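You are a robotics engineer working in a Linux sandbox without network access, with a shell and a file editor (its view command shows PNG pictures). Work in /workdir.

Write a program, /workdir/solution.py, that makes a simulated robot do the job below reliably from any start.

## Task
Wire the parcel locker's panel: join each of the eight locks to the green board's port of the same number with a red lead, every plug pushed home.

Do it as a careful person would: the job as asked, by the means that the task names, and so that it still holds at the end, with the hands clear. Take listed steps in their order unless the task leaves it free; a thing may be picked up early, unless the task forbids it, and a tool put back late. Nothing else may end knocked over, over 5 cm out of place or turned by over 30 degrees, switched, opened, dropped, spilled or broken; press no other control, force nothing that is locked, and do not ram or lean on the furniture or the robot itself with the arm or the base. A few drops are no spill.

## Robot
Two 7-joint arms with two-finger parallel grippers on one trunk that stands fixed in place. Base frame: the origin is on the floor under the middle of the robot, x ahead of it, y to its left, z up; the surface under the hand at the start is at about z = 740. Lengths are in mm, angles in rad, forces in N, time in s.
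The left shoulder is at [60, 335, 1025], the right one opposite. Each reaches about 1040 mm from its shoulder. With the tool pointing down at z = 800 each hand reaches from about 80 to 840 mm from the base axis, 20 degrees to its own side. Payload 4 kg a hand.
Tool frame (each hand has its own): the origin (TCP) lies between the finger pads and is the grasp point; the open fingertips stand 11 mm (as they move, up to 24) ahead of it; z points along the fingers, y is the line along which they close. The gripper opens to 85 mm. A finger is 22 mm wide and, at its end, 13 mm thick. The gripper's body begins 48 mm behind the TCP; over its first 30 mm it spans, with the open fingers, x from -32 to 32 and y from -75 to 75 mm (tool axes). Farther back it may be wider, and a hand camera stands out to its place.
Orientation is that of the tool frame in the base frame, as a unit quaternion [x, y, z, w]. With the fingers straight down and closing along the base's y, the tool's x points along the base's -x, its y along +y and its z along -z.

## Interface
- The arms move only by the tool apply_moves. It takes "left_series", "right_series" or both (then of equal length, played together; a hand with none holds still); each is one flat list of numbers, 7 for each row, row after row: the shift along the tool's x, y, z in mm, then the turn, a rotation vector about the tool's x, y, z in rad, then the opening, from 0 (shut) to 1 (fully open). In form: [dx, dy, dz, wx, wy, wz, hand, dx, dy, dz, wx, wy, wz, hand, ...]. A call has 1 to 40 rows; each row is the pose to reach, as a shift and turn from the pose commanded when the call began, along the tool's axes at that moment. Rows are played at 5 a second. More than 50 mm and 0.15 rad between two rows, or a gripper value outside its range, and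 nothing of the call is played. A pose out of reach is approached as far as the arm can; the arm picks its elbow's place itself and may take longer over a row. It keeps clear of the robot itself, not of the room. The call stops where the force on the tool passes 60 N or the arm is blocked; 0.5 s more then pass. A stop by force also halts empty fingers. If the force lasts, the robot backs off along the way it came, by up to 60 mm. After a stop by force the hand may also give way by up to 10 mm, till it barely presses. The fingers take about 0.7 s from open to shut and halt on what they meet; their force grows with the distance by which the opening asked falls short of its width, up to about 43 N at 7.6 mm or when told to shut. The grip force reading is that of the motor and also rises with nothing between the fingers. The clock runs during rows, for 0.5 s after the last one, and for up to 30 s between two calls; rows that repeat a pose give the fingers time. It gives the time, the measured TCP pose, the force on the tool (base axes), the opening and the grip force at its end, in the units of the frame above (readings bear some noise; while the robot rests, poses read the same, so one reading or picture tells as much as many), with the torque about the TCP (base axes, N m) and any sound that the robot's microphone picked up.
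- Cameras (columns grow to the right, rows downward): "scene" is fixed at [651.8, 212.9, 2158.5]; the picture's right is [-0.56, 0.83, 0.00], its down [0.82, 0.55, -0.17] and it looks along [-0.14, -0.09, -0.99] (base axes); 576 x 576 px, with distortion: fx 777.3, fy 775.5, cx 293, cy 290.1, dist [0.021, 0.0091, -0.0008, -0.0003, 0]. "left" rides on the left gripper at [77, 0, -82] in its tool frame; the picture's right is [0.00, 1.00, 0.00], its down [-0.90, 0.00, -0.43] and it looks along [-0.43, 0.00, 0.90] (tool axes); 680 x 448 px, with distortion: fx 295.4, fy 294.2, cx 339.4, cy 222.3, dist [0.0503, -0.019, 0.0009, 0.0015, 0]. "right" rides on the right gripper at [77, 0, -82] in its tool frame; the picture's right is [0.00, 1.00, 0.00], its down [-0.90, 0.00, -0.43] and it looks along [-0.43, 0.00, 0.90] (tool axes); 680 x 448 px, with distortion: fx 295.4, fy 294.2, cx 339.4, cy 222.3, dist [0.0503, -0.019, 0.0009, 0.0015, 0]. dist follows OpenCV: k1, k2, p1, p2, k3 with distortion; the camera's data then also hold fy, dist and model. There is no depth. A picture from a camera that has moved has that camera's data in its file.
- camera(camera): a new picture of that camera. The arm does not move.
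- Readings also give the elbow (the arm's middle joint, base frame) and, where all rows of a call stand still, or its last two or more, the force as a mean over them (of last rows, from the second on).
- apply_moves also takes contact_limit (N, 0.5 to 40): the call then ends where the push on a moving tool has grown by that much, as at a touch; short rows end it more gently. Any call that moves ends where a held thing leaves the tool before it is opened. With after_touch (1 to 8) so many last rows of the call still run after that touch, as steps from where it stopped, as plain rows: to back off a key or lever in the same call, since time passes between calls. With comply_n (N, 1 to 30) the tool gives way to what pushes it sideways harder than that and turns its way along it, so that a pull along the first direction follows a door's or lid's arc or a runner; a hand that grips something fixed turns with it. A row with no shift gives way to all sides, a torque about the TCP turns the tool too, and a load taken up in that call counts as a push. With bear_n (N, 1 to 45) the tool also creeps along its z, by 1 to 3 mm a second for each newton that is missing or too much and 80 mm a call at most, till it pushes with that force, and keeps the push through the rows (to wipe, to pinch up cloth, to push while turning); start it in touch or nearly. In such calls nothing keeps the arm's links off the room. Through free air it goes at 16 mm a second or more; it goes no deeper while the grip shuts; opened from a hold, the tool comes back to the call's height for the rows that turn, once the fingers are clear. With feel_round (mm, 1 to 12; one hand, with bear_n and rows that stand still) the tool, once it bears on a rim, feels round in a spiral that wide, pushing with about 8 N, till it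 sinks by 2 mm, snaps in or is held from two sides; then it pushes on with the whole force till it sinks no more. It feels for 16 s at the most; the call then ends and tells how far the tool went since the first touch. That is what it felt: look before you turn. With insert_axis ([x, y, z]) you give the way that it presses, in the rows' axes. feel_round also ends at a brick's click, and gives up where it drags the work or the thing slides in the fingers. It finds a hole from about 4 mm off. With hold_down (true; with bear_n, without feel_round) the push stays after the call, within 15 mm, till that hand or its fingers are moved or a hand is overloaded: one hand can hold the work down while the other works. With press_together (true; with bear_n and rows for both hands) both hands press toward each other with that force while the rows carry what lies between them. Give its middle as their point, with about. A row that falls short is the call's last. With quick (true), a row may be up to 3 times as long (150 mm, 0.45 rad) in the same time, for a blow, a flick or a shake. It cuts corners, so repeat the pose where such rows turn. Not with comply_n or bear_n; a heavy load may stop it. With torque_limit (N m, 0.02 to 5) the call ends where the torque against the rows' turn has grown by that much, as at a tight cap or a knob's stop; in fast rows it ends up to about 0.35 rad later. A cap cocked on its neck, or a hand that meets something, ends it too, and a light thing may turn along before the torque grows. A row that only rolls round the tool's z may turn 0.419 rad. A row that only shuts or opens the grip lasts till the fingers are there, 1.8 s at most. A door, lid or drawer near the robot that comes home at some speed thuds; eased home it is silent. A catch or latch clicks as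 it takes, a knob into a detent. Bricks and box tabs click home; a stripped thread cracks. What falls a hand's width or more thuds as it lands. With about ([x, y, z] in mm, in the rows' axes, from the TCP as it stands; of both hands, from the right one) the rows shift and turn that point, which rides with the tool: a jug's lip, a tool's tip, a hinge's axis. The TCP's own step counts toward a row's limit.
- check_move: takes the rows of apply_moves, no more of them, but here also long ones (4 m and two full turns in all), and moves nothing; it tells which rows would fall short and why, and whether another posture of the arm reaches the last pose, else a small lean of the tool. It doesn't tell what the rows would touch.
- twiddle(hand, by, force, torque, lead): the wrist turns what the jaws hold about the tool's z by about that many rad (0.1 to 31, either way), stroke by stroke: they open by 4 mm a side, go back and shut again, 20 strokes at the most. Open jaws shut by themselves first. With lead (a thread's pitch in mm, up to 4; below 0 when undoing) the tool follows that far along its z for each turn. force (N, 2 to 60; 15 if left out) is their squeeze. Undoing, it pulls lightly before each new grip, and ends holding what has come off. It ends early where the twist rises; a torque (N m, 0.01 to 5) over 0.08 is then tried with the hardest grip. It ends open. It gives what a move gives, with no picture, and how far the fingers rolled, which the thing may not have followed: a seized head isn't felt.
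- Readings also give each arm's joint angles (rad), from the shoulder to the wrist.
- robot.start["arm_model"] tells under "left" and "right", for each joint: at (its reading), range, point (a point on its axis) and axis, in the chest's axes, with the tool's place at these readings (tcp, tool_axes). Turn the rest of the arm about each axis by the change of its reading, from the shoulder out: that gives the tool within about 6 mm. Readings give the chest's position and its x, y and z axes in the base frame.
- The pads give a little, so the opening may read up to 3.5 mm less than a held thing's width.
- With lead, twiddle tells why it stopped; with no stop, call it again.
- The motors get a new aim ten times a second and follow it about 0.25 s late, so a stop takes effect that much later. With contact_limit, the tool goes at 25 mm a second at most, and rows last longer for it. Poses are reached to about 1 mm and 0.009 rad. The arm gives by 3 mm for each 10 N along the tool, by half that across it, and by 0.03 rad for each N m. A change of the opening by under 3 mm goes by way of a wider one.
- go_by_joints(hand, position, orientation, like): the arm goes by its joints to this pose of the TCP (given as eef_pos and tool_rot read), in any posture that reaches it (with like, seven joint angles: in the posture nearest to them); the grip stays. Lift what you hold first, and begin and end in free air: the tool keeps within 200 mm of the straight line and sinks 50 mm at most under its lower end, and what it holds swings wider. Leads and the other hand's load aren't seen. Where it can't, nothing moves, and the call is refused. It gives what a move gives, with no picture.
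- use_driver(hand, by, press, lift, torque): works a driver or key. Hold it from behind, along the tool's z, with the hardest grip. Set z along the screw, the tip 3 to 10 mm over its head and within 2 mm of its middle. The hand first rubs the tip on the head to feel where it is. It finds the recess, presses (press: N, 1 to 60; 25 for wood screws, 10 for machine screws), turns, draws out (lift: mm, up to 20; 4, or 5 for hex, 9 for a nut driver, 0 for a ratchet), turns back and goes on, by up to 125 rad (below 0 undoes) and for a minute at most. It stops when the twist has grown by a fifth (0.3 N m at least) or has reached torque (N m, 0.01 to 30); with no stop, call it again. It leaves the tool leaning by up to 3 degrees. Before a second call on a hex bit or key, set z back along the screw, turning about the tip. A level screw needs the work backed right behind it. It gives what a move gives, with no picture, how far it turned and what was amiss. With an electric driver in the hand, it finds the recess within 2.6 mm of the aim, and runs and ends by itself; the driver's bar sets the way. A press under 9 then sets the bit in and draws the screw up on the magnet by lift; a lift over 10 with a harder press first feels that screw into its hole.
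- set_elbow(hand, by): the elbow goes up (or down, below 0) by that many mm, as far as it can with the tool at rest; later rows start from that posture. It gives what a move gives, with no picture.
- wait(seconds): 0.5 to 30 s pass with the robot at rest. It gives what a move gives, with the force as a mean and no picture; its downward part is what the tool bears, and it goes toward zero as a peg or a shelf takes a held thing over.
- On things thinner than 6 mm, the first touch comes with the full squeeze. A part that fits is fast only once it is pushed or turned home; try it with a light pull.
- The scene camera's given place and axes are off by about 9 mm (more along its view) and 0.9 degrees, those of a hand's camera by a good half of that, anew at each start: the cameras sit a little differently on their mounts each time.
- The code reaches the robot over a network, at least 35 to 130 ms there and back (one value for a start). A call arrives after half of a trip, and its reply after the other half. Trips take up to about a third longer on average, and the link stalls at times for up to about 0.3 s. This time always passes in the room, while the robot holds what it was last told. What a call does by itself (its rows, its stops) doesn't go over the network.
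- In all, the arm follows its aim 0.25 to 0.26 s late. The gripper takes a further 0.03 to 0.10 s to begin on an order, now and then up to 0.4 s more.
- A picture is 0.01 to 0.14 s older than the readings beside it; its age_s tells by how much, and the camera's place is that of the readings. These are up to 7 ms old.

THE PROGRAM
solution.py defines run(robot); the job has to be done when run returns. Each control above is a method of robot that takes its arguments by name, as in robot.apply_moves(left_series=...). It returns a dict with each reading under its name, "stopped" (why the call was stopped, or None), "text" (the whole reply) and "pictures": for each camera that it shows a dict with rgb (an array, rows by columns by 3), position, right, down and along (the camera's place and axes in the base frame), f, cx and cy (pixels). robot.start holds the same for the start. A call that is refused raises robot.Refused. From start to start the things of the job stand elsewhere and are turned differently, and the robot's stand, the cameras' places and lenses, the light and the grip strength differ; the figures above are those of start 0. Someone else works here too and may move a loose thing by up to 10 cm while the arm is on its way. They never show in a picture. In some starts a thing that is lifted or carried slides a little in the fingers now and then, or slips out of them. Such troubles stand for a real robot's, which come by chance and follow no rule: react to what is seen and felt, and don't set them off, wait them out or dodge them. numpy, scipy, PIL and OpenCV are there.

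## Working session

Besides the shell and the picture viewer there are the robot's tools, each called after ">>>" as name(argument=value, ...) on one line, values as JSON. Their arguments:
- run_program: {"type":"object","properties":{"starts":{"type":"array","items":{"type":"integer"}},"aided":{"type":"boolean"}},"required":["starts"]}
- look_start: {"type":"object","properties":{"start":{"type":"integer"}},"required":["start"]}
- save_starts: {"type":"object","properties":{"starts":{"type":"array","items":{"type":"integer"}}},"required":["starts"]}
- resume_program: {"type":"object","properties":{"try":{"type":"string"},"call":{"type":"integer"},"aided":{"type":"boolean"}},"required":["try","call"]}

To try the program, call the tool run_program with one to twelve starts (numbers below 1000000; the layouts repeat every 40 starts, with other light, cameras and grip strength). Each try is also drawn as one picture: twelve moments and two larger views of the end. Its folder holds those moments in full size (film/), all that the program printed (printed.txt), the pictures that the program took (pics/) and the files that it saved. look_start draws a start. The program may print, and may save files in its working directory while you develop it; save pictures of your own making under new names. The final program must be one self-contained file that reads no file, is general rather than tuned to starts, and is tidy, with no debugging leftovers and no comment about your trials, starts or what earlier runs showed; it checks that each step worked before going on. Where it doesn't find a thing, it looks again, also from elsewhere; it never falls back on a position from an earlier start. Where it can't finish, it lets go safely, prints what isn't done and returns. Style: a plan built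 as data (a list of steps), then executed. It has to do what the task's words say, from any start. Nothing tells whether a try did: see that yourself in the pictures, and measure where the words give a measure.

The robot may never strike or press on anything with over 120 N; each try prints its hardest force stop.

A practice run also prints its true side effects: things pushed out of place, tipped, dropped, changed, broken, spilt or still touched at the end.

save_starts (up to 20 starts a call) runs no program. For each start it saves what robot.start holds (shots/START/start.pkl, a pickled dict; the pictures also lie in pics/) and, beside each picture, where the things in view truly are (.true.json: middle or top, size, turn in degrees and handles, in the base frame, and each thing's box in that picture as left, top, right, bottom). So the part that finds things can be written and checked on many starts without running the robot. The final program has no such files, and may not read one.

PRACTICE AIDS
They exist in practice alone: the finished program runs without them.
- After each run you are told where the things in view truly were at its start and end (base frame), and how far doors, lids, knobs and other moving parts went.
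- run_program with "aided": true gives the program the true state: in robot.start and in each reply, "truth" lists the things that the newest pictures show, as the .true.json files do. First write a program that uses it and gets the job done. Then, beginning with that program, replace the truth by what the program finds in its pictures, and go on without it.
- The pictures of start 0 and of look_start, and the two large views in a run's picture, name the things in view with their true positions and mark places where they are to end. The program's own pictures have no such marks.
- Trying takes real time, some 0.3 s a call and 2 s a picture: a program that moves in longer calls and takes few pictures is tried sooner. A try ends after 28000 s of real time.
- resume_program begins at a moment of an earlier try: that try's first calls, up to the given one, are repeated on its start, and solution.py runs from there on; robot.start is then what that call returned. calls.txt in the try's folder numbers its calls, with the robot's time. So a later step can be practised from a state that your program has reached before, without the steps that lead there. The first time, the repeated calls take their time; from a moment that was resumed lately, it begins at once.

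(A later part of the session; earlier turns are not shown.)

```bash
cd /workdir && cat src/g_grasp.py src/h_plan.py
```

```text
# ---------------------------------------------------------------- choosing a grasp

# What the fingers close on: a plug, or a piece of its cable.
Spot = namedtuple("Spot", "middle axis radius")
# The shut fingers come down `entry` away from the spot and slide there over it, which combs hanging cables aside.
# They then open by `opening`, `shift` along the spot and `side` across it. `risk` is the clutter's share of `cost`.
Grasp = namedtuple("Grasp", "cost risk spot hand yaw tilt shift side opening entry")
FINGER_HALF_WIDTH, FINGER_THICKNESS, PLUG_WIDTH = 11.0, 13.0, 13.0
GRIP_SHIFT, SKIM_Z = -5.0, 14.5

# Low and high corners of what the hand must not touch: the locks, their hasps, the printer and the rack.
FURNITURE = np.array([[(0, -395, -50), (300, 395, 81)], [(12, -395, -50), (300, 395, 98)],
                      [(-198, 438, -50), (-74, 900, 79)], [(-228, -900, -50), (-52, -474, 85)]], float)


@lru_cache(None)
def hand_points(opening):
    """Points on the outside of the gripper, in the tool frame."""
    half, tip = opening / 2, finger_length(opening)
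    rings = [(11, half + 13, tip), (12, half + 17, tip - 20), (20, half + 26, tip - 45), (20, 58, -38),
             (22, 70, -50), (32, 45, -52), (32, 72, -70), (45, 45, -85)]
    return np.vstack([box_corners([-x, 0, x], [-y, 0, y], [z]) for x, y, z in rings])


def furniture_cost(position, axes, opening):
    points = (position + hand_points(opening) @ axes.T)[:, None]
    gap = np.maximum(FURNITURE[:, 0] - points, points - FURNITURE[:, 1]).max(-1).min()
    return max(0.0, (5 - gap) / 2) ** 2


def heading_of(thing):
    return float(np.arctan2(thing.axis[1], thing.axis[0]))


def lying(spot):
    return spot.middle[2] < spot.radius + 2.5


def pitch_of(spot):
    return 0.0 if lying(spot) or spot.radius < PLUG_RADIUS else float(np.arcsin(spot.axis[2]))


def floor_of(spot):
    """How low the fingertips go beside the spot."""
    return 0.0 if lying(spot) else max(0.0, spot.middle[2] - PLUG_RADIUS)


def skim_of(spot):
    """How low the shut fingertips can pass over the spot."""
    return max(SKIM_Z, spot.middle[2] + spot.radius + 1.5 + BODY * abs(spot.axis[2]))


def grasp_pose(grasp, floor=None):
    """The tool's pose with the fingertips on both sides of the spot and their lower edge at the height `floor`."""
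    spot, axes = grasp.spot, tool_axes(grasp.yaw, grasp.tilt)
    tips = spot.middle + grasp.shift * spot.axis + grasp.side * axes[:, 1]
    tips[2] = (floor_of(spot) if floor is None else floor) + FINGER_HALF_WIDTH * abs(np.sin(grasp.tilt))
    return tips - finger_length(PLUG_WIDTH) * axes[:, 2], axes


def seen_from(places, yaws, clutter):
    """How far the clutter lies ahead of each place and to its left."""
    offsets = clutter.place[:, :2] - places[..., None, :2]
    cos, sin = np.cos(yaws)[..., None], np.sin(yaws)[..., None]
    return offsets[..., 0] * cos + offsets[..., 1] * sin, offsets[..., 1] * cos - offsets[..., 0] * sin


def finger_risk(spot, clutter, own, tips, yaw, openings):
    """Risk that open fingers, let down at each of `tips`, land on something or get more than the spot."""
    ahead, left = seen_from(tips, yaw, clutter)
    radius, height, half = clutter.radius, clutter.place[:, 2], openings[:, None] / 2
    along, across = abs(ahead) - FINGER_HALF_WIDTH - radius, abs(left)
    gap = np.maximum(along, np.maximum(half - across, across - half - FINGER_THICKNESS) - radius)
    raised = height > spot.middle[2] + 3
    landing = np.where(radius > 2.5, 7.0, np.where(raised, 5.5, 4.0)) * np.clip((3.0 - gap) / 3.0, 0, 1.5) ** 2
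    pinching = np.where(radius > 2.5, 25.0, 12.0) * np.clip((2.0 - along) / 3.0, 0, 1) * (across < half + radius)
    on_nose = 10.0 * raised * (across < 6) * (ahead > 0) * (ahead < TIP + 8) * (spot.radius == PLUG_RADIUS)
    counts = height + radius > floor_of(spot) - 1
    return (landing * counts).max(-1, initial=0) + (np.maximum(pinching, on_nose) * counts * ~own).max(-1, initial=0)


def push_risk(clutter, starts, stops, yaw):
    """Risk in how far shut fingers push the clutter as they slide from each start to its stop."""
    enter, leave = 0.0, 1.0
    for first, last, half in zip(seen_from(starts, yaw, clutter), seen_from(stops, yaw, clutter), (12.0, 18.0)):
        travel = np.where(abs(first - last) < 1e-6, 1e-6, first - last)
        a, b = (first - half - clutter.radius) / travel, (first + half + clutter.radius) / travel
        enter, leave = np.maximum(enter, np.minimum(a, b)), np.minimum(leave, np.maximum(a, b))
    push = (1 - enter) * np.linalg.norm(stops - starts, axis=-1)[..., None] + 6
    return ((enter < leave) * 2.0 * (push / clutter.give) ** 2).max(-1, initial=0)


def comb_entry(spot, clutter, tips, yaw):
    """(risk, entry) of the best place near `tips` to let the shut fingers down between the hanging cables."""
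    entries = box_corners(*2 * [np.arange(-48.0, 49, 6)], [0])
    ahead, left = seen_from(tips + entries, yaw, clutter)
    gap = np.maximum(abs(ahead) - FINGER_HALF_WIDTH, abs(left) - FINGER_THICKNESS - 2)
    if spot.radius == PLUG_RADIUS:
        gap = np.minimum(gap, np.maximum(abs(ahead - BODY) - BODY - 1, abs(left) - PLUG_RADIUS))
    landing = 14.0 * (np.clip((5.0 - gap + clutter.radius) / 6.0, 0, 1) ** 2).max(-1, initial=0)
    length = np.linalg.norm(entries, axis=1)
    risks = (landing + push_risk(clutter, tips + entries, tips, yaw) + 0.02 * length + 0.3 * (length > 0)
             + 20 * (tips[0] + entries[:, 0] > max(-36.0, tips[0])))
    return risks.min(), entries[risks.argmin()]


def grips(spot, clutter, own):
    """The best way to put the fingers round the spot, for each of a few turns of the hand."""
    skim, close = skim_of(spot), np.linalg.norm(clutter.place[:, :2] - spot.middle[:2], axis=1)
    low = (close < 50) & (own | (clutter.place[:, 2] < skim + 4))
    in_reach, hanging = clutter.where(low), clutter.where((close < 110) & ~own & (clutter.place[:, 2] + clutter.radius > skim))
    if spot.radius == PLUG_RADIUS:
        shifts, sides, openings = box_corners([-10.0, -7.5, GRIP_SHIFT, -2.5], np.arange(-6.0, 7, 2), [18.0, 21, 25, 30, 36]).T
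        turns, plain = [0, -12, 12, -24, 24], 0.06 * (shifts - GRIP_SHIFT) ** 2 + 0.08 * abs(sides) + 0.03 * abs(openings - 25)
    else:
        shifts, sides, openings = box_corners([0.0], np.arange(-4.0, 5, 2), [12.0, 16, 20]).T
        turns, plain = [0, 180], 0.08 * abs(sides) + 0.03 * abs(openings - 16)
    found = []
    for turn in np.radians(turns):
        yaw = heading_of(spot) + turn
        tips = spot.middle + shifts[:, None] * spot.axis + sides[:, None] * direction(yaw + np.pi / 2)
        risks = finger_risk(spot, in_reach, own[low], tips, yaw, openings)
        k = (plain + risks).argmin()
        combing, entry = comb_entry(spot, hanging, tips[k], yaw)
        risk = risks[k] + combing + (pitch_of(spot) / 0.17) ** 2
        found.append(Grasp(risk + plain[k] + 12 * np.sin(turn) ** 2, risk, spot, None, yaw, None,
                           shifts[k], sides[k], openings[k], entry))
    return found


def plug_grips(scene, index):
    clutter = scene.clutter
    return grips(Spot(*scene.ends[index].plug, PLUG_RADIUS), clutter, (clutter.end == index) & (clutter.arc < 16))


def pose_cost(arms, hand, position, axes):
    return arms.strain(hand, position, axes) + max(0.0, (20 - SIDE[hand] * position[1]) / 90) ** 2


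def choose_grasp(arms, options, socket=None):
    """The grip, hand and tilt that are easiest; if a socket is named, also for putting the plug in there."""
    best = None
    for grip in sorted(options, key=lambda g: g.cost):
        for hand, tilt in product(HANDS, np.radians([6, 10, 15, 20])):
            outward = wrap(SIDE[hand] * grip.yaw - 1.9) + 1.9
            cost = grip.cost + 25 * (tilt - 0.1) ** 2 + max(0.0, (-0.55 - outward) / 0.2) ** 2 + 0.5 * max(0.0, outward - 1.2)
            if best and cost > best.cost:
                continue
            grasp = grip._replace(hand=hand, yaw=SIDE[hand] * outward, tilt=tilt + np.clip(pitch_of(grip.spot), -0.3, 0.3))
            position, axes = grasp_pose(grasp)
            tight = max(furniture_cost(position + entry, axes, grip.opening) for entry in (0.0, grip.entry))
            cost += tight + pose_cost(arms, hand, position, axes)
            if socket:
                home = grasp_pose(grasp._replace(spot=Spot(*seated(socket), PLUG_RADIUS), yaw=0.0, tilt=tilt, side=0.0))
                cost += furniture_cost(*home, grip.opening) + pose_cost(arms, hand, *home)
            if best is None or cost < best.cost:
                best = grasp._replace(cost=cost, risk=grip.risk + tight)
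    return best


def berth_risk(clutter, middles, yaws):
    """How hard a plug would be to take from each of these places on the table."""
    ahead, left = seen_from(middles, yaws, clutter)
    gap = np.maximum(abs(ahead - 3) - 22, abs(left) - 24) - clutter.radius
    weight = np.where(clutter.place[:, 2] > SKIM_Z + 6, 5.0, np.where(clutter.radius > 2.5, 14.0, 10.0))
    astray = np.maximum.reduce([middles[..., 0] + 55, -265 - middles[..., 0], abs(middles[..., 1]) - 375]).clip(0)
    return ((weight * np.clip((8 - gap) / 20, 0, 1)).max(-1, initial=0) + (astray / 8) ** 2
            + 2 * np.clip(abs(wrap(yaws)) - 0.7, 0, 1.5))


def free_berth(scene, index, place, yaw):
    """A place on the table near `place` where this plug can lie free, within its cable's reach."""
    middles = place * [1, 1, 0] + box_corners(*2 * [np.arange(-130.0, 131, 10)], [PLUG_RADIUS])
    clutter = scene.clutter.where(scene.clutter.end != index).near(place, 230)
    risks = berth_risk(clutter, middles, np.full(len(middles), yaw)) + np.linalg.norm((middles - place)[:, :2], axis=1) / 40
    if scene.anchor(index):
        risks += (np.linalg.norm(middles - seated(scene.anchor(index)).middle, axis=1) - 270).clip(0)
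    return middles[risks.argmin()]


def trail(chain, ways):
    """Where the last two links of a chain come to lie when its first is drawn along each of these ways."""
    lengths = np.linalg.norm(np.diff(chain, axis=0), axis=1)
    links = np.repeat(chain[:, None], len(ways), 1)
    for share in np.linspace(0, 1, 13)[1:]:
        links[0] = chain[0] + share * ways
        for k, length in enumerate(lengths):
            links[k + 1] = links[k] + length * unit(links[k + 1] - links[k] + 1e-9)
    return links[-2], links[-1]


def choose_pull(arms, scene, index, penalty):
    """(cost, grasp, way, plug) of the best way to pinch this plug's cable and draw the plug to a freer place."""
    plug, course, clutter = scene.ends[index].plug, scene.courses[index], scene.clutter
    others = clutter.where(clutter.end != index).near(plug.middle, 170)
    options = []
    for k in range(1, 21, 2):
        spot = Spot(course[k], unit(course[k - 1] - course[k + 1]), CABLE_RADIUS)
        own = (clutter.end == index) & (abs(clutter.arc - k * STRIDE) < 28) & (clutter.arc >= 0)
        grasp = choose_grasp(arms, grips(spot, clutter, own))
        turns, lengths, _ = box_corners(np.radians(np.arange(-90, 91, 30)), [35, 60, 90, 120], [0]).T
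        ways = lengths[:, None] * direction(heading_of(spot) + np.pi + turns)
        start = spot.middle + grasp.entry
        stops = start + ways
        tails, tips = trail(np.vstack([course[k::-1], plug.middle + TIP * plug.axis]) * [1, 1, 0], grasp.entry + ways)
        middles, axes = (tails + tips) / 2 + PLUG_RADIUS * Z, unit(tips - tails)
        tall = clutter.where((clutter.end != index) & (clutter.place[:, 2] + clutter.radius > SKIM_Z)).near(start, 160)
        astray = np.maximum.reduce([stops[:, 0] + 75, -325 - stops[:, 0], abs(stops[:, 1]) - 365]).clip(0)
        costs = (grasp.cost + penalty(spot.middle) + 0.12 * k + lengths / 60 + 0.6 * turns ** 2 + (astray / 6) ** 2
                 + push_risk(tall, start, stops, grasp.yaw) + berth_risk(others, middles, np.arctan2(axes[:, 1], axes[:, 0]))
                 + 8 * np.clip(1 - np.linalg.norm(middles - plug.middle, axis=1) / 25, 0, 1))
        if scene.anchor(index):
            slack = CABLE_LENGTH - k * STRIDE - 30
            costs += (np.linalg.norm(stops - seated(scene.anchor(index)).middle, axis=1) - slack).clip(0)
        n = costs.argmin()
        options.append((costs[n], grasp, ways[n], Plug(middles[n], axes[n])))
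    return min(options, key=lambda option: option[0])


# ---------------------------------------------------------------- choosing the next steps

Move = namedtuple("Move", "cost index socket grasp")
RISKY, CERTAIN = 9.5, 6.0


def counterpart(socket):
    return ("port" if socket[0] == "lock" else "lock"), socket[1]


def arch(first, second):
    """The likely course of a lead between two plugs."""
    first, second = (plug.middle + TAIL * plug.axis for plug in (first, second))
    depth = 0.45 * np.sqrt(max(CABLE_LENGTH ** 2 - np.sum((second - first) ** 2), 0))
    share = np.linspace(0, 1, 50)[:, None]
    return first + share * (second - first) - depth * np.sin(np.pi * share) * X


def loop_of(number):
    return arch(seated(("lock", number)), seated(("port", number)))


def covering(course, plug):
    """The harm that a lead with this course does to taking the plug; far from the panel it hangs low and does more."""
    distance = np.linalg.norm((course - plug.middle)[:, :2], axis=1).min()
    return np.interp(plug.middle[0], [-125, -95], [7.0, 3.0]) * np.exp(-(distance / 28) ** 2)


class Planner:
    """Turns a scene into the list of steps that comes next; `failures` are the places of grasps that failed."""

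    def __init__(self, arms, scene, failures, pressed):
        self.arms, self.scene, self.failures, self.pressed = arms, scene, failures, pressed
        self.loose = {i: end.plug for i, end in enumerate(scene.ends) if end.socket is None}
        self.grips = {i: plug_grips(scene, i) for i in self.loose}
        self.begun = {i: scene.anchor(i) for i in self.loose if scene.anchor(i)}

    def steps(self):
        return self.correcting() or self.wiring() or self.pressing()

    def penalty(self, place):
        return 7.0 * sum(np.linalg.norm(place - failed) < 9 for failed in self.failures)

    def grasp(self, index, socket):
        grasp = choose_grasp(self.arms, self.grips[index], socket)
        penalty = self.penalty(grasp.spot.middle)
        return grasp._replace(cost=grasp.cost + penalty, risk=grasp.risk + penalty)

    def harm(self, course, lead):
        return sum(covering(course, plug) for i, plug in self.loose.items() if i not in lead.ends)

    def urgency(self, index):
        """How much this plug lies in the way of the leads that are half plugged in."""
        return sum(covering(loop_of(socket[1]), self.loose[index]) for i, socket in self.begun.items() if i != index)

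    def buried(self, lead):
        """Whether another loose lead lies on this one and would be dragged along."""
        clutter = self.scene.clutter
        own = np.isin(clutter.end, lead.ends)
        others = clutter.place[~own & np.isin(clutter.end, list(self.loose))]
        gaps = others[:, None] - clutter.place[own]
        return bool(np.any((np.hypot(gaps[..., 0], gaps[..., 1]) < 2.5) & (gaps[..., 2] > 2.5)))

    def finishing(self):
        """The moves that put in the second plug of a lead."""
        for index, anchor in self.begun.items():
            socket, lead = counterpart(anchor), self.scene.lead_of(index)
            if socket not in self.scene.filled:
                grasp = self.grasp(index, socket)
                yield Move(min(grasp.cost, 14) - 4 + self.harm(loop_of(socket[1]), lead) - 0.7 * self.urgency(index)
                           + 3 * max(0.0, CERTAIN - lead.margin), index, socket, grasp)

    def beginning(self):
        """The moves that put in the first plug of a lead; leads and locks are matched from left to right."""
        numbers = [n for n in LOCK_Y if not {("lock", n), ("port", n)} & self.scene.filled]
        leads = sorted((lead for lead in self.scene.leads if set(lead.ends) <= set(self.loose)),
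                       key=lambda lead: -sum(self.loose[i].middle[1] for i in lead.ends))
        for (rank, lead), (place, number) in product(enumerate(leads), enumerate(numbers)):
            if abs(rank - place) > 1:
                continue
            common = 4 * abs(rank - place) + 3 * self.buried(lead) + 0.5 * self.harm(loop_of(number), lead)
            for (index, later), socket in product((lead.ends, lead.ends[::-1]), (("lock", number), ("port", number))):
                first, second = self.loose[index], self.loose[later]
                grasp, apart = self.grasp(index, socket), SOCKET_Y[socket] - second.middle[1]
                cost = (common + min(grasp.cost, 14) + 0.4 * min(min(grip.cost for grip in self.grips[later]), 14)
                        + 0.7 * self.harm(arch(seated(socket), second), lead) - 0.7 * self.urgency(index)
                        + 0.4 * sum(covering(loop_of(s[1]), second) for s in self.begun.values())
                        + max(0.0, (150 - abs(apart)) / 70) ** 2 + 4 * (apart * (first.middle[1] - second.middle[1]) < 0))
                yield Move(cost, index, socket, grasp)

    def wiring(self):
        moves = [*self.finishing(), *self.beginning()]
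        if not moves:
            return []
        _, index, socket, grasp = min(moves, key=lambda move: move.cost)
        if grasp.risk > RISKY:
            cost, pinch, way, plug = choose_pull(self.arms, self.scene, index, self.penalty)
            if cost < grasp.risk + 2:
                return [("approach", index, pinch), ("grip",), ("slide_out",), ("draw", way, plug), ("let_go",)]
        return [("approach", index, grasp), ("take_aim",), ("grip",), ("slide_out",), ("lift",), ("insert", socket), ("let_go",)]

    def seated_grasp(self, socket):
        index = self.scene.at(socket)
        return index, choose_grasp(self.arms, plug_grips(self.scene, index)[:1])

    def correcting(self):
        """Takes out a plug whose lead surely cannot join a lock to its own port."""
        scene = self.scene
        for socket in sorted(scene.filled, reverse=True):
            index = scene.at(socket)
            lead, anchor = scene.lead_of(index), scene.anchor(index)
            if lead and lead.margin > CERTAIN and not scene.wired(socket[1]) and (anchor or counterpart(socket) in scene.filled):
                return [("approach", *self.seated_grasp(socket)), ("grip",), ("unplug", socket), ("lay_down",)]
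        return []

    def pressing(self):
        """Pushes home a plug that stands out of its socket."""
        for socket in sorted(self.scene.filled):
            if not self.scene.sunk(socket) and self.pressed.count(socket) < 2:
                return [("approach", *self.seated_grasp(socket)), ("grip",), ("press", socket), ("let_go",)]
        return []
```

```bash
cd /workdir && cat src/f_scene.py src/e_cables.py; cat dev.py devlib.py
```

```text
# ---------------------------------------------------------------- what lies on the bench

End = namedtuple("End", "plug socket")
Lead = namedtuple("Lead", "ends course cost margin")
UNTRACED, UNPAIRED, MEMORY = 60.0, 37.0, 14.0


class Clutter(namedtuple("Clutter", "place radius give end arc")):
    """Balls that stand for plugs and cables: how far each may be pushed, whose it is and how far behind its tail."""

    def where(self, mask):
        return Clutter(*(column[mask] for column in self))

    def near(self, point, reach):
        return self.where(np.linalg.norm(self.place[:, :2] - point[:2], axis=1) < reach)


def seating(views, socket):
    """How far from home a plug stands in this socket, and how clearly its cable is seen to begin there."""
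    outs = np.arange(-9.0, 17.0, 0.5)
    tail = seated(socket).middle + TAIL * X
    total = np.zeros((len(outs), 2))
    for view in views:
        ray = unit(tail - view.position)
        rim = CABLE_RADIUS * ray[0] / np.hypot(*ray[1:])
        red, _, seen = view.sample((tail + (rim - outs)[:, None] * X)[None], view.shades)[0].T
        total += np.c_[np.minimum(red / 0.7, 1), seen] * (300 / np.linalg.norm(tail - view.position)) ** 2
    edge = np.correlate(total[:, 0] / (total[:, 1] + 0.05), np.sign(np.arange(-7, 8)) / 7, "valid")
    return outs[7 + edge.argmax()], edge.max()


def right_way_round(space, plug):
    """The plug, turned end for end if its cable clearly leaves it on the other side."""
    turned = Plug(plug.middle, -plug.axis)
    ahead, behind = (follow(space, p, strides=7, width=60)[-1].cost[0] for p in (plug, turned))
    return turned if behind < ahead - 4 else plug


def change(a, b):
    """Grows from 0 to 1 with the way that a plug would have gone from pose a to pose b."""
    way = np.linalg.norm(a.middle - b.middle) + 15 * np.linalg.norm(a.axis - b.axis)
    return min(1.0, np.log1p((way / 6) ** 2) / 6)


class Scene:
    """The plugs, loose or in sockets, and which two of them belong to one lead."""

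    def __init__(self, views, filled, earlier):
        self.views = views
        self.seats = {socket: seating(views, socket) for socket in SOCKET_Y}
        filled = {socket for socket, (out, clarity) in self.seats.items()
                  if (clarity > 0.2 if socket in filled else clarity > 0.35 and out < 4)}
        loose = []
        for plug in find_plugs(views, filled):
            entered = {s for s in SOCKET_Y if np.linalg.norm((plug.middle - seated(s).middle) * [0.6, 1, 1]) < 7}
            filled |= entered
            loose += [] if entered else [plug]
        self.filled = filled
        self.ends = [End(seated(socket), socket) for socket in SOCKET_Y if socket in filled]
        space = RedSpace(views, [end.plug for end in self.ends] + loose)
        self.ends += [End(right_way_round(space, plug), None) for plug in loose]
        self.pair_ends([follow(space, end.plug) for end in self.ends], earlier)
        self.clutter = self.gather()

    def pair_ends(self, ways, earlier):
        traced, joined = np.full((len(ways), len(ways)), UNTRACED), {}
        for i, j in combinations(range(len(ways)), 2):
            cost, joined[i, j] = join(ways[i], ways[j])
            traced[i, j] = traced[j, i] = min(cost, UNTRACED)
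        pairs, self.regret = match(traced + (self.recall(earlier) if earlier else self.as_coiled()), UNPAIRED)
        self.leads, self.courses = [], [trace_back(way, HALF_WAY + 1, 0) for way in ways]
        for i, j in pairs:
            course = joined[i, j] if traced[i, j] < UNTRACED else None
            self.leads.append(Lead((i, j), course, traced[i, j], np.delete(self.regret[i], [i, j]).min(initial=UNTRACED)))
            if course is not None:
                self.courses[i], self.courses[j] = course, course[::-1]

    def as_coiled(self):
        """Costs that favour pairs which lie side by side, as the ends of an unused lead do."""
        middles, axes = (np.reshape([end.plug[k] for end in self.ends], (-1, 3)) for k in range(2))
        gaps = middles[:, None] - middles
        along = (gaps * (axes[:, None] + axes)).sum(-1) / 2
        return np.minimum(5.0, ((np.linalg.norm(gaps, axis=-1) - 47) / 25) ** 2 + (along / 15) ** 2)

    def recall(self, earlier):
        """Costs that favour the earlier scene's pairs, as far as their plugs can be told again."""
        moved = 0.5 * MEMORY * np.reshape([[change(a.plug, b.plug) for b in earlier.ends] for a in self.ends],
                                          (len(self.ends), len(earlier.ends)))
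        before = np.minimum(0.4 * earlier.regret, MEMORY)
        half = (moved[:, :, None] + before).min(1, initial=MEMORY)
        return (half[:, None] + moved).min(-1, initial=MEMORY)

    def gather(self):
        body, cable = np.array([21.0, 16, 9, 5, 0, -5, -9, -16, -20]), np.arange(0, CABLE_LENGTH / 2, 2.5)
        radius = np.r_[np.where(abs(body) < BODY, PLUG_RADIUS + 0.3, 3.0), np.full(len(cable), CABLE_RADIUS)]
        arc = np.r_[TAIL - body, cable]
        parts = [np.empty((0, 7))]
        for i, ((middle, axis), socket) in enumerate(self.ends):
            steps = STRIDE * np.arange(len(self.courses[i]))
            place = np.vstack([middle + body[:, None] * axis,
                               np.transpose([np.interp(cable, steps, column) for column in self.courses[i].T])])
            give = np.clip(6 + 0.5 * arc, 2, 40) if socket else np.full(len(arc), 40.0 if self.anchor(i) else 60.0)
            parts.append(np.c_[place, radius, give, np.full(len(arc), i), arc])
        table = np.vstack(parts)
        return Clutter(table[:, :3], *table[:, 3:].T)

    def at(self, socket):
        return next((i for i, end in enumerate(self.ends) if end.socket == socket), None)

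    def lead_of(self, index):
        return next((lead for lead in self.leads if index in lead.ends), None)

    def partner(self, index):
        lead = self.lead_of(index)
        return None if lead is None else sum(lead.ends) - index

    def anchor(self, index):
        """The socket that holds the other end of this plug's lead, if any does."""
        other = self.partner(index)
        return None if other is None else self.ends[other].socket

    def wired(self, number):
        lock = self.at(("lock", number))
        return lock is not None and self.anchor(lock) == ("port", number)

    def sunk(self, socket):
        return self.seats[socket][0] <= 0.5


# ---------------------------------------------------------------- following cables

CABLE_LENGTH, CABLE_RADIUS = 380.0, 2.0
HALF_WAY = 24
STRIDE = CABLE_LENGTH / 2 / HALF_WAY
Paths = namedtuple("Paths", "place yaw pitch turn cost parent")


class RedSpace:
    """For each place over the table, how much the pictures speak against a cable being there."""

    def __init__(self, views, plugs):
        xs, ys, zs = np.arange(GRID_X[0], 12.0), np.arange(GRID_Y[0], GRID_Y[-1]), np.arange(-2.0, 69.0, 2.0)
        self.low, self.cell = (xs[0], ys[0], zs[0]), (1.0, 1.0, 2.0)
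        fine, level = 0.6, 24.0
        wide_x, wide_y = np.arange(xs[0] - 50, xs[-1] + 70, fine), np.arange(ys[0] - 50, ys[-1] + 50, fine)
        votes = np.zeros((len(zs), len(xs), len(ys)), np.uint16)
        for view in views:
            red = np.clip(view.shades[..., 0] / 0.7, 0, 1)
            seen = view.clear * np.maximum(red, 1 - 0.85 * covered(view, plugs))
            flat = view.level((15 * np.dstack([seen * (1 - red), seen]) + 0.5).astype(np.uint8), wide_x, wide_y, level)
            flat[[0, -1]] = flat[:, [0, -1]] = 0
            flat, (x, y, height) = flat.view(np.uint16)[..., 0], view.position
            for k, z in enumerate(zs):
                scale = (height - level) / (height - z)
                rows = ((x + scale * (xs - x) - wide_x[0]) / fine + 0.5).astype(int)
                columns = ((y + scale * (ys - y) - wide_y[0]) / fine + 0.5).astype(int)
                votes[k] += flat.take(rows, 0, mode="clip").take(columns, 1, mode="clip")
        miss, seen = np.arange(65536, dtype=np.uint16).view(np.uint8).reshape(-1, 2).T / 15
        self.costs = np.minimum(miss * 2.5 / np.maximum(seen, 2.5) + 0.6 * np.maximum(1.3 - seen, 0), 2.5).astype(np.float32)
        votes[[0, -1]] = votes[:, [0, -1]] = votes[..., [0, -1]] = np.array([22, 22], np.uint8).view(np.uint16)[0]
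        self.votes = votes

    def miss(self, x, y, z):
        x, y, z = (np.clip((v - low) / cell + 0.5, 0, size - 1).astype(np.int32)
                   for v, low, cell, size in zip((x, y, z), self.low, self.cell, np.roll(self.votes.shape, -1).tolist()))
        return self.costs.take(self.votes.take((z * self.votes.shape[1] + x) * self.votes.shape[2] + y))


def follow(space, plug, strides=HALF_WAY + 1, width=260):
    """The likeliest ways of a plug's cable, stride by stride, to a little past its middle."""
    turns, dips = np.radians(np.arange(-35, 36, 5)), np.radians(np.arange(-12, 13, 6))
    starts = plug.middle + TAIL * plug.axis + box_corners([0], [-1.5, 0, 1.5], [-2, 0, 2])
    zero = np.zeros(len(starts))
    history = [Paths(starts, zero + np.arctan2(-plug.axis[1], -plug.axis[0]), zero - np.arcsin(plug.axis[2]),
                     zero, zero, zero.astype(int))]
    for k in range(strides):
        last = history[-1]
        yaw, pitch = last.yaw[:, None] + turns, last.pitch[:, None] + dips
        level = STRIDE * np.cos(pitch)[:, :, None]
        step = level * np.cos(yaw)[:, None], level * np.sin(yaw)[:, None], STRIDE * np.sin(pitch)[:, :, None]
        start = last.place.T[..., None, None]
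        height = start[2] + step[2]
        loose = np.interp(CABLE_LENGTH / 2 - k * STRIDE, [25, 70], [0.2, 0.12])
        cost = (sum(space.miss(*(a + share * b for a, b in zip(start, step))) for share in (0.5, 1.0))
                + (last.cost[:, None] + 0.3 * ((turns - 0.6 * last.turn[:, None]) / loose) ** 2)[:, None]
                + (0.15 * (dips / 0.105) ** 2 + 0.5 * pitch ** 2)[:, :, None]
                + 0.004 * np.minimum(height, 20) + 0.2 * np.maximum(1 - height, 0))
        order = np.argpartition(cost, min(12 * width, cost.size - 1), axis=None)[:12 * width]
        order = order[np.argsort(cost.take(order))]
        parent, dip, turn = np.unravel_index(order, cost.shape)
        yaw, pitch = yaw[parent, turn], pitch[parent, dip]
        place = last.place[parent] + np.c_[step[0].take(order), step[1].take(order), step[2][parent, dip]]
        key = np.c_[place / [2.5, 2.5, 3.5], yaw / 0.17, pitch / 0.25].round().astype(int) @ 1024 ** np.arange(5)
        keep = np.sort(np.unique(key, return_index=True)[1])[:width]
        history.append(Paths(*(a[keep] for a in (place, yaw, pitch, turns[turn], cost.take(order), parent))))
    return history


def trace_back(history, k, index):
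    points = []
    for paths in history[k::-1]:
        points.append(paths.place[index])
        index = paths.parent[index]
    return np.array(points[::-1])


def join(first, second):
    """Cost and course of the best cable of the right length that unites the ways from two plugs."""
    best = (np.inf, None)
    if np.linalg.norm(first[0].place[0] - second[0].place[0]) > CABLE_LENGTH:
        return best
    for k, m in HALF_WAY + np.array([(-1, -1), (0, -1), (-1, 0), (0, 0), (1, 0), (0, 1), (1, 1)]):
        a, b = first[k], second[m]
        near = cKDTree(a.place).sparse_distance_matrix(cKDTree(b.place), 12.0, output_type="ndarray")
        i, j = near["i"], near["j"]
        if len(i) == 0:
            continue
        out, back, gap = direction(a.yaw[i], a.pitch[i]), direction(b.yaw[j], b.pitch[j]), b.place[j] - a.place[i]
        tangent = (out - back) / np.maximum(np.linalg.norm(out - back, axis=1, keepdims=True), 1e-6)
        along = (gap * tangent).sum(1)
        cost = (a.cost[i] + b.cost[j] + 0.12 * ((gap ** 2).sum(1) - along ** 2) + 0.02 * along ** 2
                + 5.0 * np.maximum(np.linalg.norm(out + back, axis=1) - 0.35, 0) ** 2
                + 0.5 * (((k + m) * STRIDE + along - CABLE_LENGTH) / 4.0) ** 2 + 0.3 * (2 * HALF_WAY - k - m))
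        n = cost.argmin()
        if cost[n] < best[0]:
            best = (cost[n], np.vstack([trace_back(first, k, i[n]), trace_back(second, m, j[n])[::-1]]))
    return best


def match(costs, unpaired):
    """The pairs of the cheapest pairing of all ends, and for any two ends what it would add to pair them."""
    @lru_cache(None)
    def best(ends):
        if not ends:
            return 0.0, ()
        first, rest = ends[0], ends[1:]
        total, pairs = best(rest)
        options = [(total + unpaired, pairs)]
        for k, other in enumerate(rest):
            if costs[first, other] < 2 * unpaired:
                total, pairs = best(rest[:k] + rest[k + 1:])
                options.append((total + costs[first, other], pairs + ((first, other),)))
        return min(options)

    ends = tuple(range(len(costs)))
    total, pairs = best(ends)
    regret = np.full(costs.shape, np.inf)
    for i in ends:
        for j in ends[i + 1:]:
            regret[i, j] = regret[j, i] = costs[i, j] + best(tuple(e for e in ends if e not in (i, j)))[0] - total
    return pairs, regret


import pickle, time, os, traceback
np.set_printoptions(precision=1, suppress=True, linewidth=250)
_f=open('dev.txt','a'); _n=[0]; _calls=[0]
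def D(*a): print(*a,file=_f,flush=True)
def _dump(x):
    with open('log.pkl','ab') as f: pickle.dump(x,f)
_listen=Arms.listen
def _li(self,reply):
    _calls[0]+=1; self._last=reply; return _listen(self,reply)
Arms.listen=_li
_move=Arms.move
def _m(self,paths,*aa,**k):
    r=_move(self,paths,*aa,**k)
    if len(paths)==1 or r:
      for h in paths:
        p,a=self.pose(h); q,b=self.aim(h)
        D(f"  c{_calls[0]} t={self.reply['time']} {h[0]}",p,'e',(p-q),'r',(1000*Rotation.from_matrix(a@b.T).as_rotvec()).round().astype(int),'F',self.force(h),'o',self.opening(h),self.reply[h+'_grasp_force'],(r or '')[:60],*(['q',np.round(self.reply[h+'_joint angles'],1)] if r and 'contact' not in r and 'touch' not in r else []))
    extra=[l for l in self.reply['text'].split('\n') if not l.startswith(('left_','right_','chest','time','left joints','right joints','stopped in row'))]
    if extra: D('   >>',extra)
    return r
Arms.move=_m
_unw=Arms.unwind
def _u(self,h,w):
    q=self.reply[h+'_joint angles']; r=_unw(self,h,w); D('unwind',h,r,np.round(q,1),np.round(self.reply[h+'_joint angles'],1),self.reply['time']); return r
Arms.unwind=_u
_look=Arms.look
def _l(self,h,*a,**k):
    v=_look(self,h,*a,**k); p=dict(self._last['pictures'][h]); p['rgb']=cv2.imencode('.png',np.asarray(p['rgb']),[cv2.IMWRITE_PNG_COMPRESSION,1])[1]
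    _dump(dict(kind='pic',n=_n[0],call=_calls[0],hand=h,picture=p,mount=self.mount[h],frame=(a[0] if a else self.frame).values,reply={k:x for k,x in self.reply.items() if k!='pictures'}))
    v.n=_n[0]; _n[0]+=1
    if self.grip[h]<80: D('  pic',v.n,h)
    return v
Arms.look=_l
_si=Scene.__init__; _ns=[0]
def _s(self,views,filled,earlier,*a,**k):
    t=time.process_time(); _si(self,views,filled,earlier,*a,**k)
    nm=lambda i:(self.ends[i].socket[0][0].upper()+str(self.ends[i].socket[1])) if self.ends[i].socket else '%d(%.0f,%.0f,%.0f|%.0f)'%(i,*self.ends[i].plug.middle,np.degrees(heading_of(self.ends[i].plug)))
    D(f'SCENE {_ns[0]} c{_calls[0]} pics {views[0].n}..{views[-1].n} ends {len(self.ends)} dt {time.process_time()-t:.0f}','FILLDIFF %s'%(set(filled)^self.filled) if set(filled)!=self.filled else '',' ; '.join(f'{nm(l.ends[0])}-{nm(l.ends[1])} {l.cost:.0f}/{l.margin:.0f}' for l in self.leads))
    _dump(dict(kind='scene',k=_ns[0],pics=[v.n for v in views],filled=set(filled),ends=[(tuple(e.plug),e.socket) for e in self.ends],leads=[tuple(l) for l in self.leads],regret=self.regret,courses=self.courses)); _ns[0]+=1
Scene.__init__=_s
def _wrap(name):
    f=getattr(Job,name)
    def g(self,*a,**k):
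        if name=='approach':
            G=a[1]; p=G.spot
            D(f'TAKE c{_calls[0]} {a[0]}','CABLE' if p.radius<3 else '',p.middle,'hd %.0f pt %.0f'%(np.degrees(heading_of(p)),np.degrees(np.arcsin(p.axis[2]))),'cost %.1f risk %.1f %s yaw %.0f tilt %.0f sh %.1f side %.0f open %.0f'%(G.cost,G.risk,G.hand[0],np.degrees(G.yaw),np.degrees(G.tilt),G.shift,G.side,G.opening),G.entry[:2] if G.entry.any() else '')
            _dump(dict(kind='take',scene=_ns[0]-1,index=a[0],grasp=tuple(G._replace(spot=tuple(p))),next=_n[0]))
        elif name=='lift': _dump(dict(kind='held',held=tuple(self.held),next=_n[0]))
        elif name=='insert': D('INSERT',a[0],self.held.middle,(self.held.axis*100))
        elif name=='draw': D('DRAW',a[0],a[1].middle)
        else: D(name.upper(),*a)
        return f(self,*a,**k)
    setattr(Job,name,g)
for _x in 'approach lift insert draw press unplug lay_down'.split(): _wrap(_x)
_steps=Planner.steps
def _st(self):
    t=time.process_time(); r=_steps(self); D('  plan dt %.1f'%(time.process_time()-t),'out',{s[0][0]+str(s[1]):self.scene.seats[s][0] for s in self.scene.filled if self.scene.seats[s][0]>-0.6}); return r
Planner.steps=_st
_ti=Trouble.__init__
def _tr(self,*a): D('TROUBLE',f'c{_calls[0]}',*a); _ti(self,*a)
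Trouble.__init__=_tr
_run=run
def run(robot):
    t=time.time()
    try: _run(robot)
    except BaseException: D(traceback.format_exc()); raise
    D('END real',round(time.time()-t))
import pickle,time,glob,sys,json,os
for f in sorted(glob.glob('/workdir/src/*.py')): exec(compile(open(f).read(),f,'exec'))
np.set_printoptions(precision=2,suppress=True,linewidth=200)
def save(name,im,gain=1.0,z=1):
    im=np.clip(np.asarray(im,float)*gain,0,255).astype(np.uint8)
    if z!=1: im=cv2.resize(im,None,fx=z,fy=z,interpolation=cv2.INTER_CUBIC if z>1 else cv2.INTER_AREA)
    cv2.imwrite('/workdir/v/'+name+'.png',im[:,:,::-1] if im.ndim==3 else im)
def grid(ims,n):
    ims=list(ims); ims+= [np.zeros_like(ims[0])]*(-len(ims)%n)
    return np.vstack([np.hstack(ims[i:i+n]) for i in range(0,len(ims),n)])
def load(run):
    d=glob.glob(f'/workdir/runs/{run}')[0]
    L=[]; f=open(d+'/log.pkl','rb')
    try:
        while True:
            x=pickle.load(f); L+= x if isinstance(x,list) else [x]
    except EOFError: pass
    return L,d
def mkview(x,F,m):
    h=x['hand']; r=x['reply']
    v=View(x['picture'],m[h],F)
    v.tool=F.local(r[h+'_eef_pos'],Rotation.from_quat(r[h+'_tool_rot']).as_matrix()); v.hand=h
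    v.hide_fingers(*v.tool,r[h+'_opening']); return v
def views(run):
    L,d=load(run); pv,m=pickle.load(open(d+'/cal2.pkl','rb')); F=Frame(*pv)
    return [mkview(x,F,m) for x in L],F,L
def top(V,z=4,res=0.8,X_=(-400,10),Y_=(-500,500)):
    xs=np.arange(X_[1],X_[0],-res); ys=np.arange(Y_[1],Y_[0],-res)
    acc=np.zeros((len(xs),len(ys),3)); best=np.zeros((len(xs),len(ys)))
    for v in V:
        im=v.level(v.rgb,xs,ys,z); w=v.level(v.clear,xs,ys,z)
        d2=(xs[:,None]-v.position[0])**2+(ys[None]-v.position[1])**2+v.position[2]**2
        w=(w>0.99)/d2; m=w>best; acc[m]=im[m]*140/np.median(v.rgb[...,1][v.clear>0]); best=np.maximum(best,w)
    px=lambda p:np.stack([(Y_[1]-np.asarray(p)[...,1])/res,(X_[1]-np.asarray(p)[...,0])/res],-1)
    return np.ascontiguousarray(np.clip(acc,0,255).astype(np.uint8)),px
def ip(p): return tuple(int(round(a)) for a in p)
def truth(start,F):
    out=[]
    for f in glob.glob(f'/workdir/shots/{start}/pics/*.true.json'):
        for t in json.load(open(f))['things']:
            if t['name']=='barrel plug':
                c=F.local(t['centre'],np.eye(3))[0]
                if all(np.linalg.norm(c-o[0])>1 for o in out): out.append((c,t['yaw']+90,t['tilt']))
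    return out
COL=[(255,255,0),(0,255,255),(0,0,255),(255,0,255),(255,255,255),(0,255,0),(0,0,0),(255,140,0)]
class Run:
    def __init__(self,run):
        L,self.dir=load(run); self.L=L
        self.pics={x['n']:x for x in L if x['kind']=='pic'}; self.scenes=[x for x in L if x['kind']=='scene']
    def view(self,n,shades=True):
        x=self.pics[n]; p=dict(x['picture']); p['rgb']=cv2.imdecode(p['rgb'],cv2.IMREAD_COLOR)
        v=mkview(dict(x,picture=p),Frame(*x['frame']),{x['hand']:x['mount']}); v.n=n; v.opening=x['reply'][x['hand']+'_opening']
        return add_shades(v) if shades else v
    def views(self,k): return [self.view(n) for n in self.scenes[k]['pics']]
    def rgb(self,n):
        im=cv2.imdecode(self.pics[n]['picture']['rgb'],cv2.IMREAD_COLOR).astype(float); return np.clip(im*150/np.percentile(im[:250,:,1],60),0,255)
    def draw(self,k,X_=(-300,10),Y_=(-460,460),res=0.8,S=None,z=4):
        s=self.scenes[k]; im,px=top(self.views(k),z,res,X_,Y_)
        ends=s['ends'] if S is None else [(e.plug,e.socket) for e in S.ends]; leads=s['leads'] if S is None else S.leads
        for j,l in enumerate(leads):
            if l[1] is not None: cv2.polylines(im,[(px(l[1])*8).astype(np.int32)],False,COL[j%8],1,cv2.LINE_AA,3)
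        for i,(p,so) in enumerate(ends):
            cv2.arrowedLine(im,ip(px(p[0]+TAIL*p[1])),ip(px(p[0]+TIP*p[1])),(255,255,0) if so is None else (255,255,255),1)
            if so is None: cv2.putText(im,str(i),ip(px(p[0])+[8,0]),0,0.4,(255,255,255),1)
        return im
class FA(Arms):
    def __init__(self,F): self.frame=F
def gdesc(G):
    p=G.spot
    return ' '.join(map(str,['CABLE' if p.radius<3 else '',p.middle.round(),'cost %.1f risk %.1f %s yaw %.0f tilt %.0f sh %.1f side %.0f open %.0f'%(G.cost,G.risk,G.hand[0],np.degrees(G.yaw),np.degrees(G.tilt),G.shift,G.side,G.opening),G.entry[:2]]))
def draw_grasp(im,px,G,col=(0,255,255)):
    a,l=direction(G.yaw),direction(G.yaw+np.pi/2); c=G.spot.middle+G.shift*G.spot.axis+G.side*l
    for s in (-1,1):
        q=np.array([c+a*u+l*s*v for u,v in ((-11,G.opening/2),(11,G.opening/2),(11,G.opening/2+13),(-11,G.opening/2+13))])
        cv2.polylines(im,[px(q).round().astype(np.int32)],True,col,1)
    if G.entry.any():
        q=np.array([c+G.entry+a*u+l*v for u,v in ((-11,-13),(11,-13),(11,13),(-11,13))]); cv2.polylines(im,[px(q).round().astype(np.int32)],True,(0,0,255),1)
```

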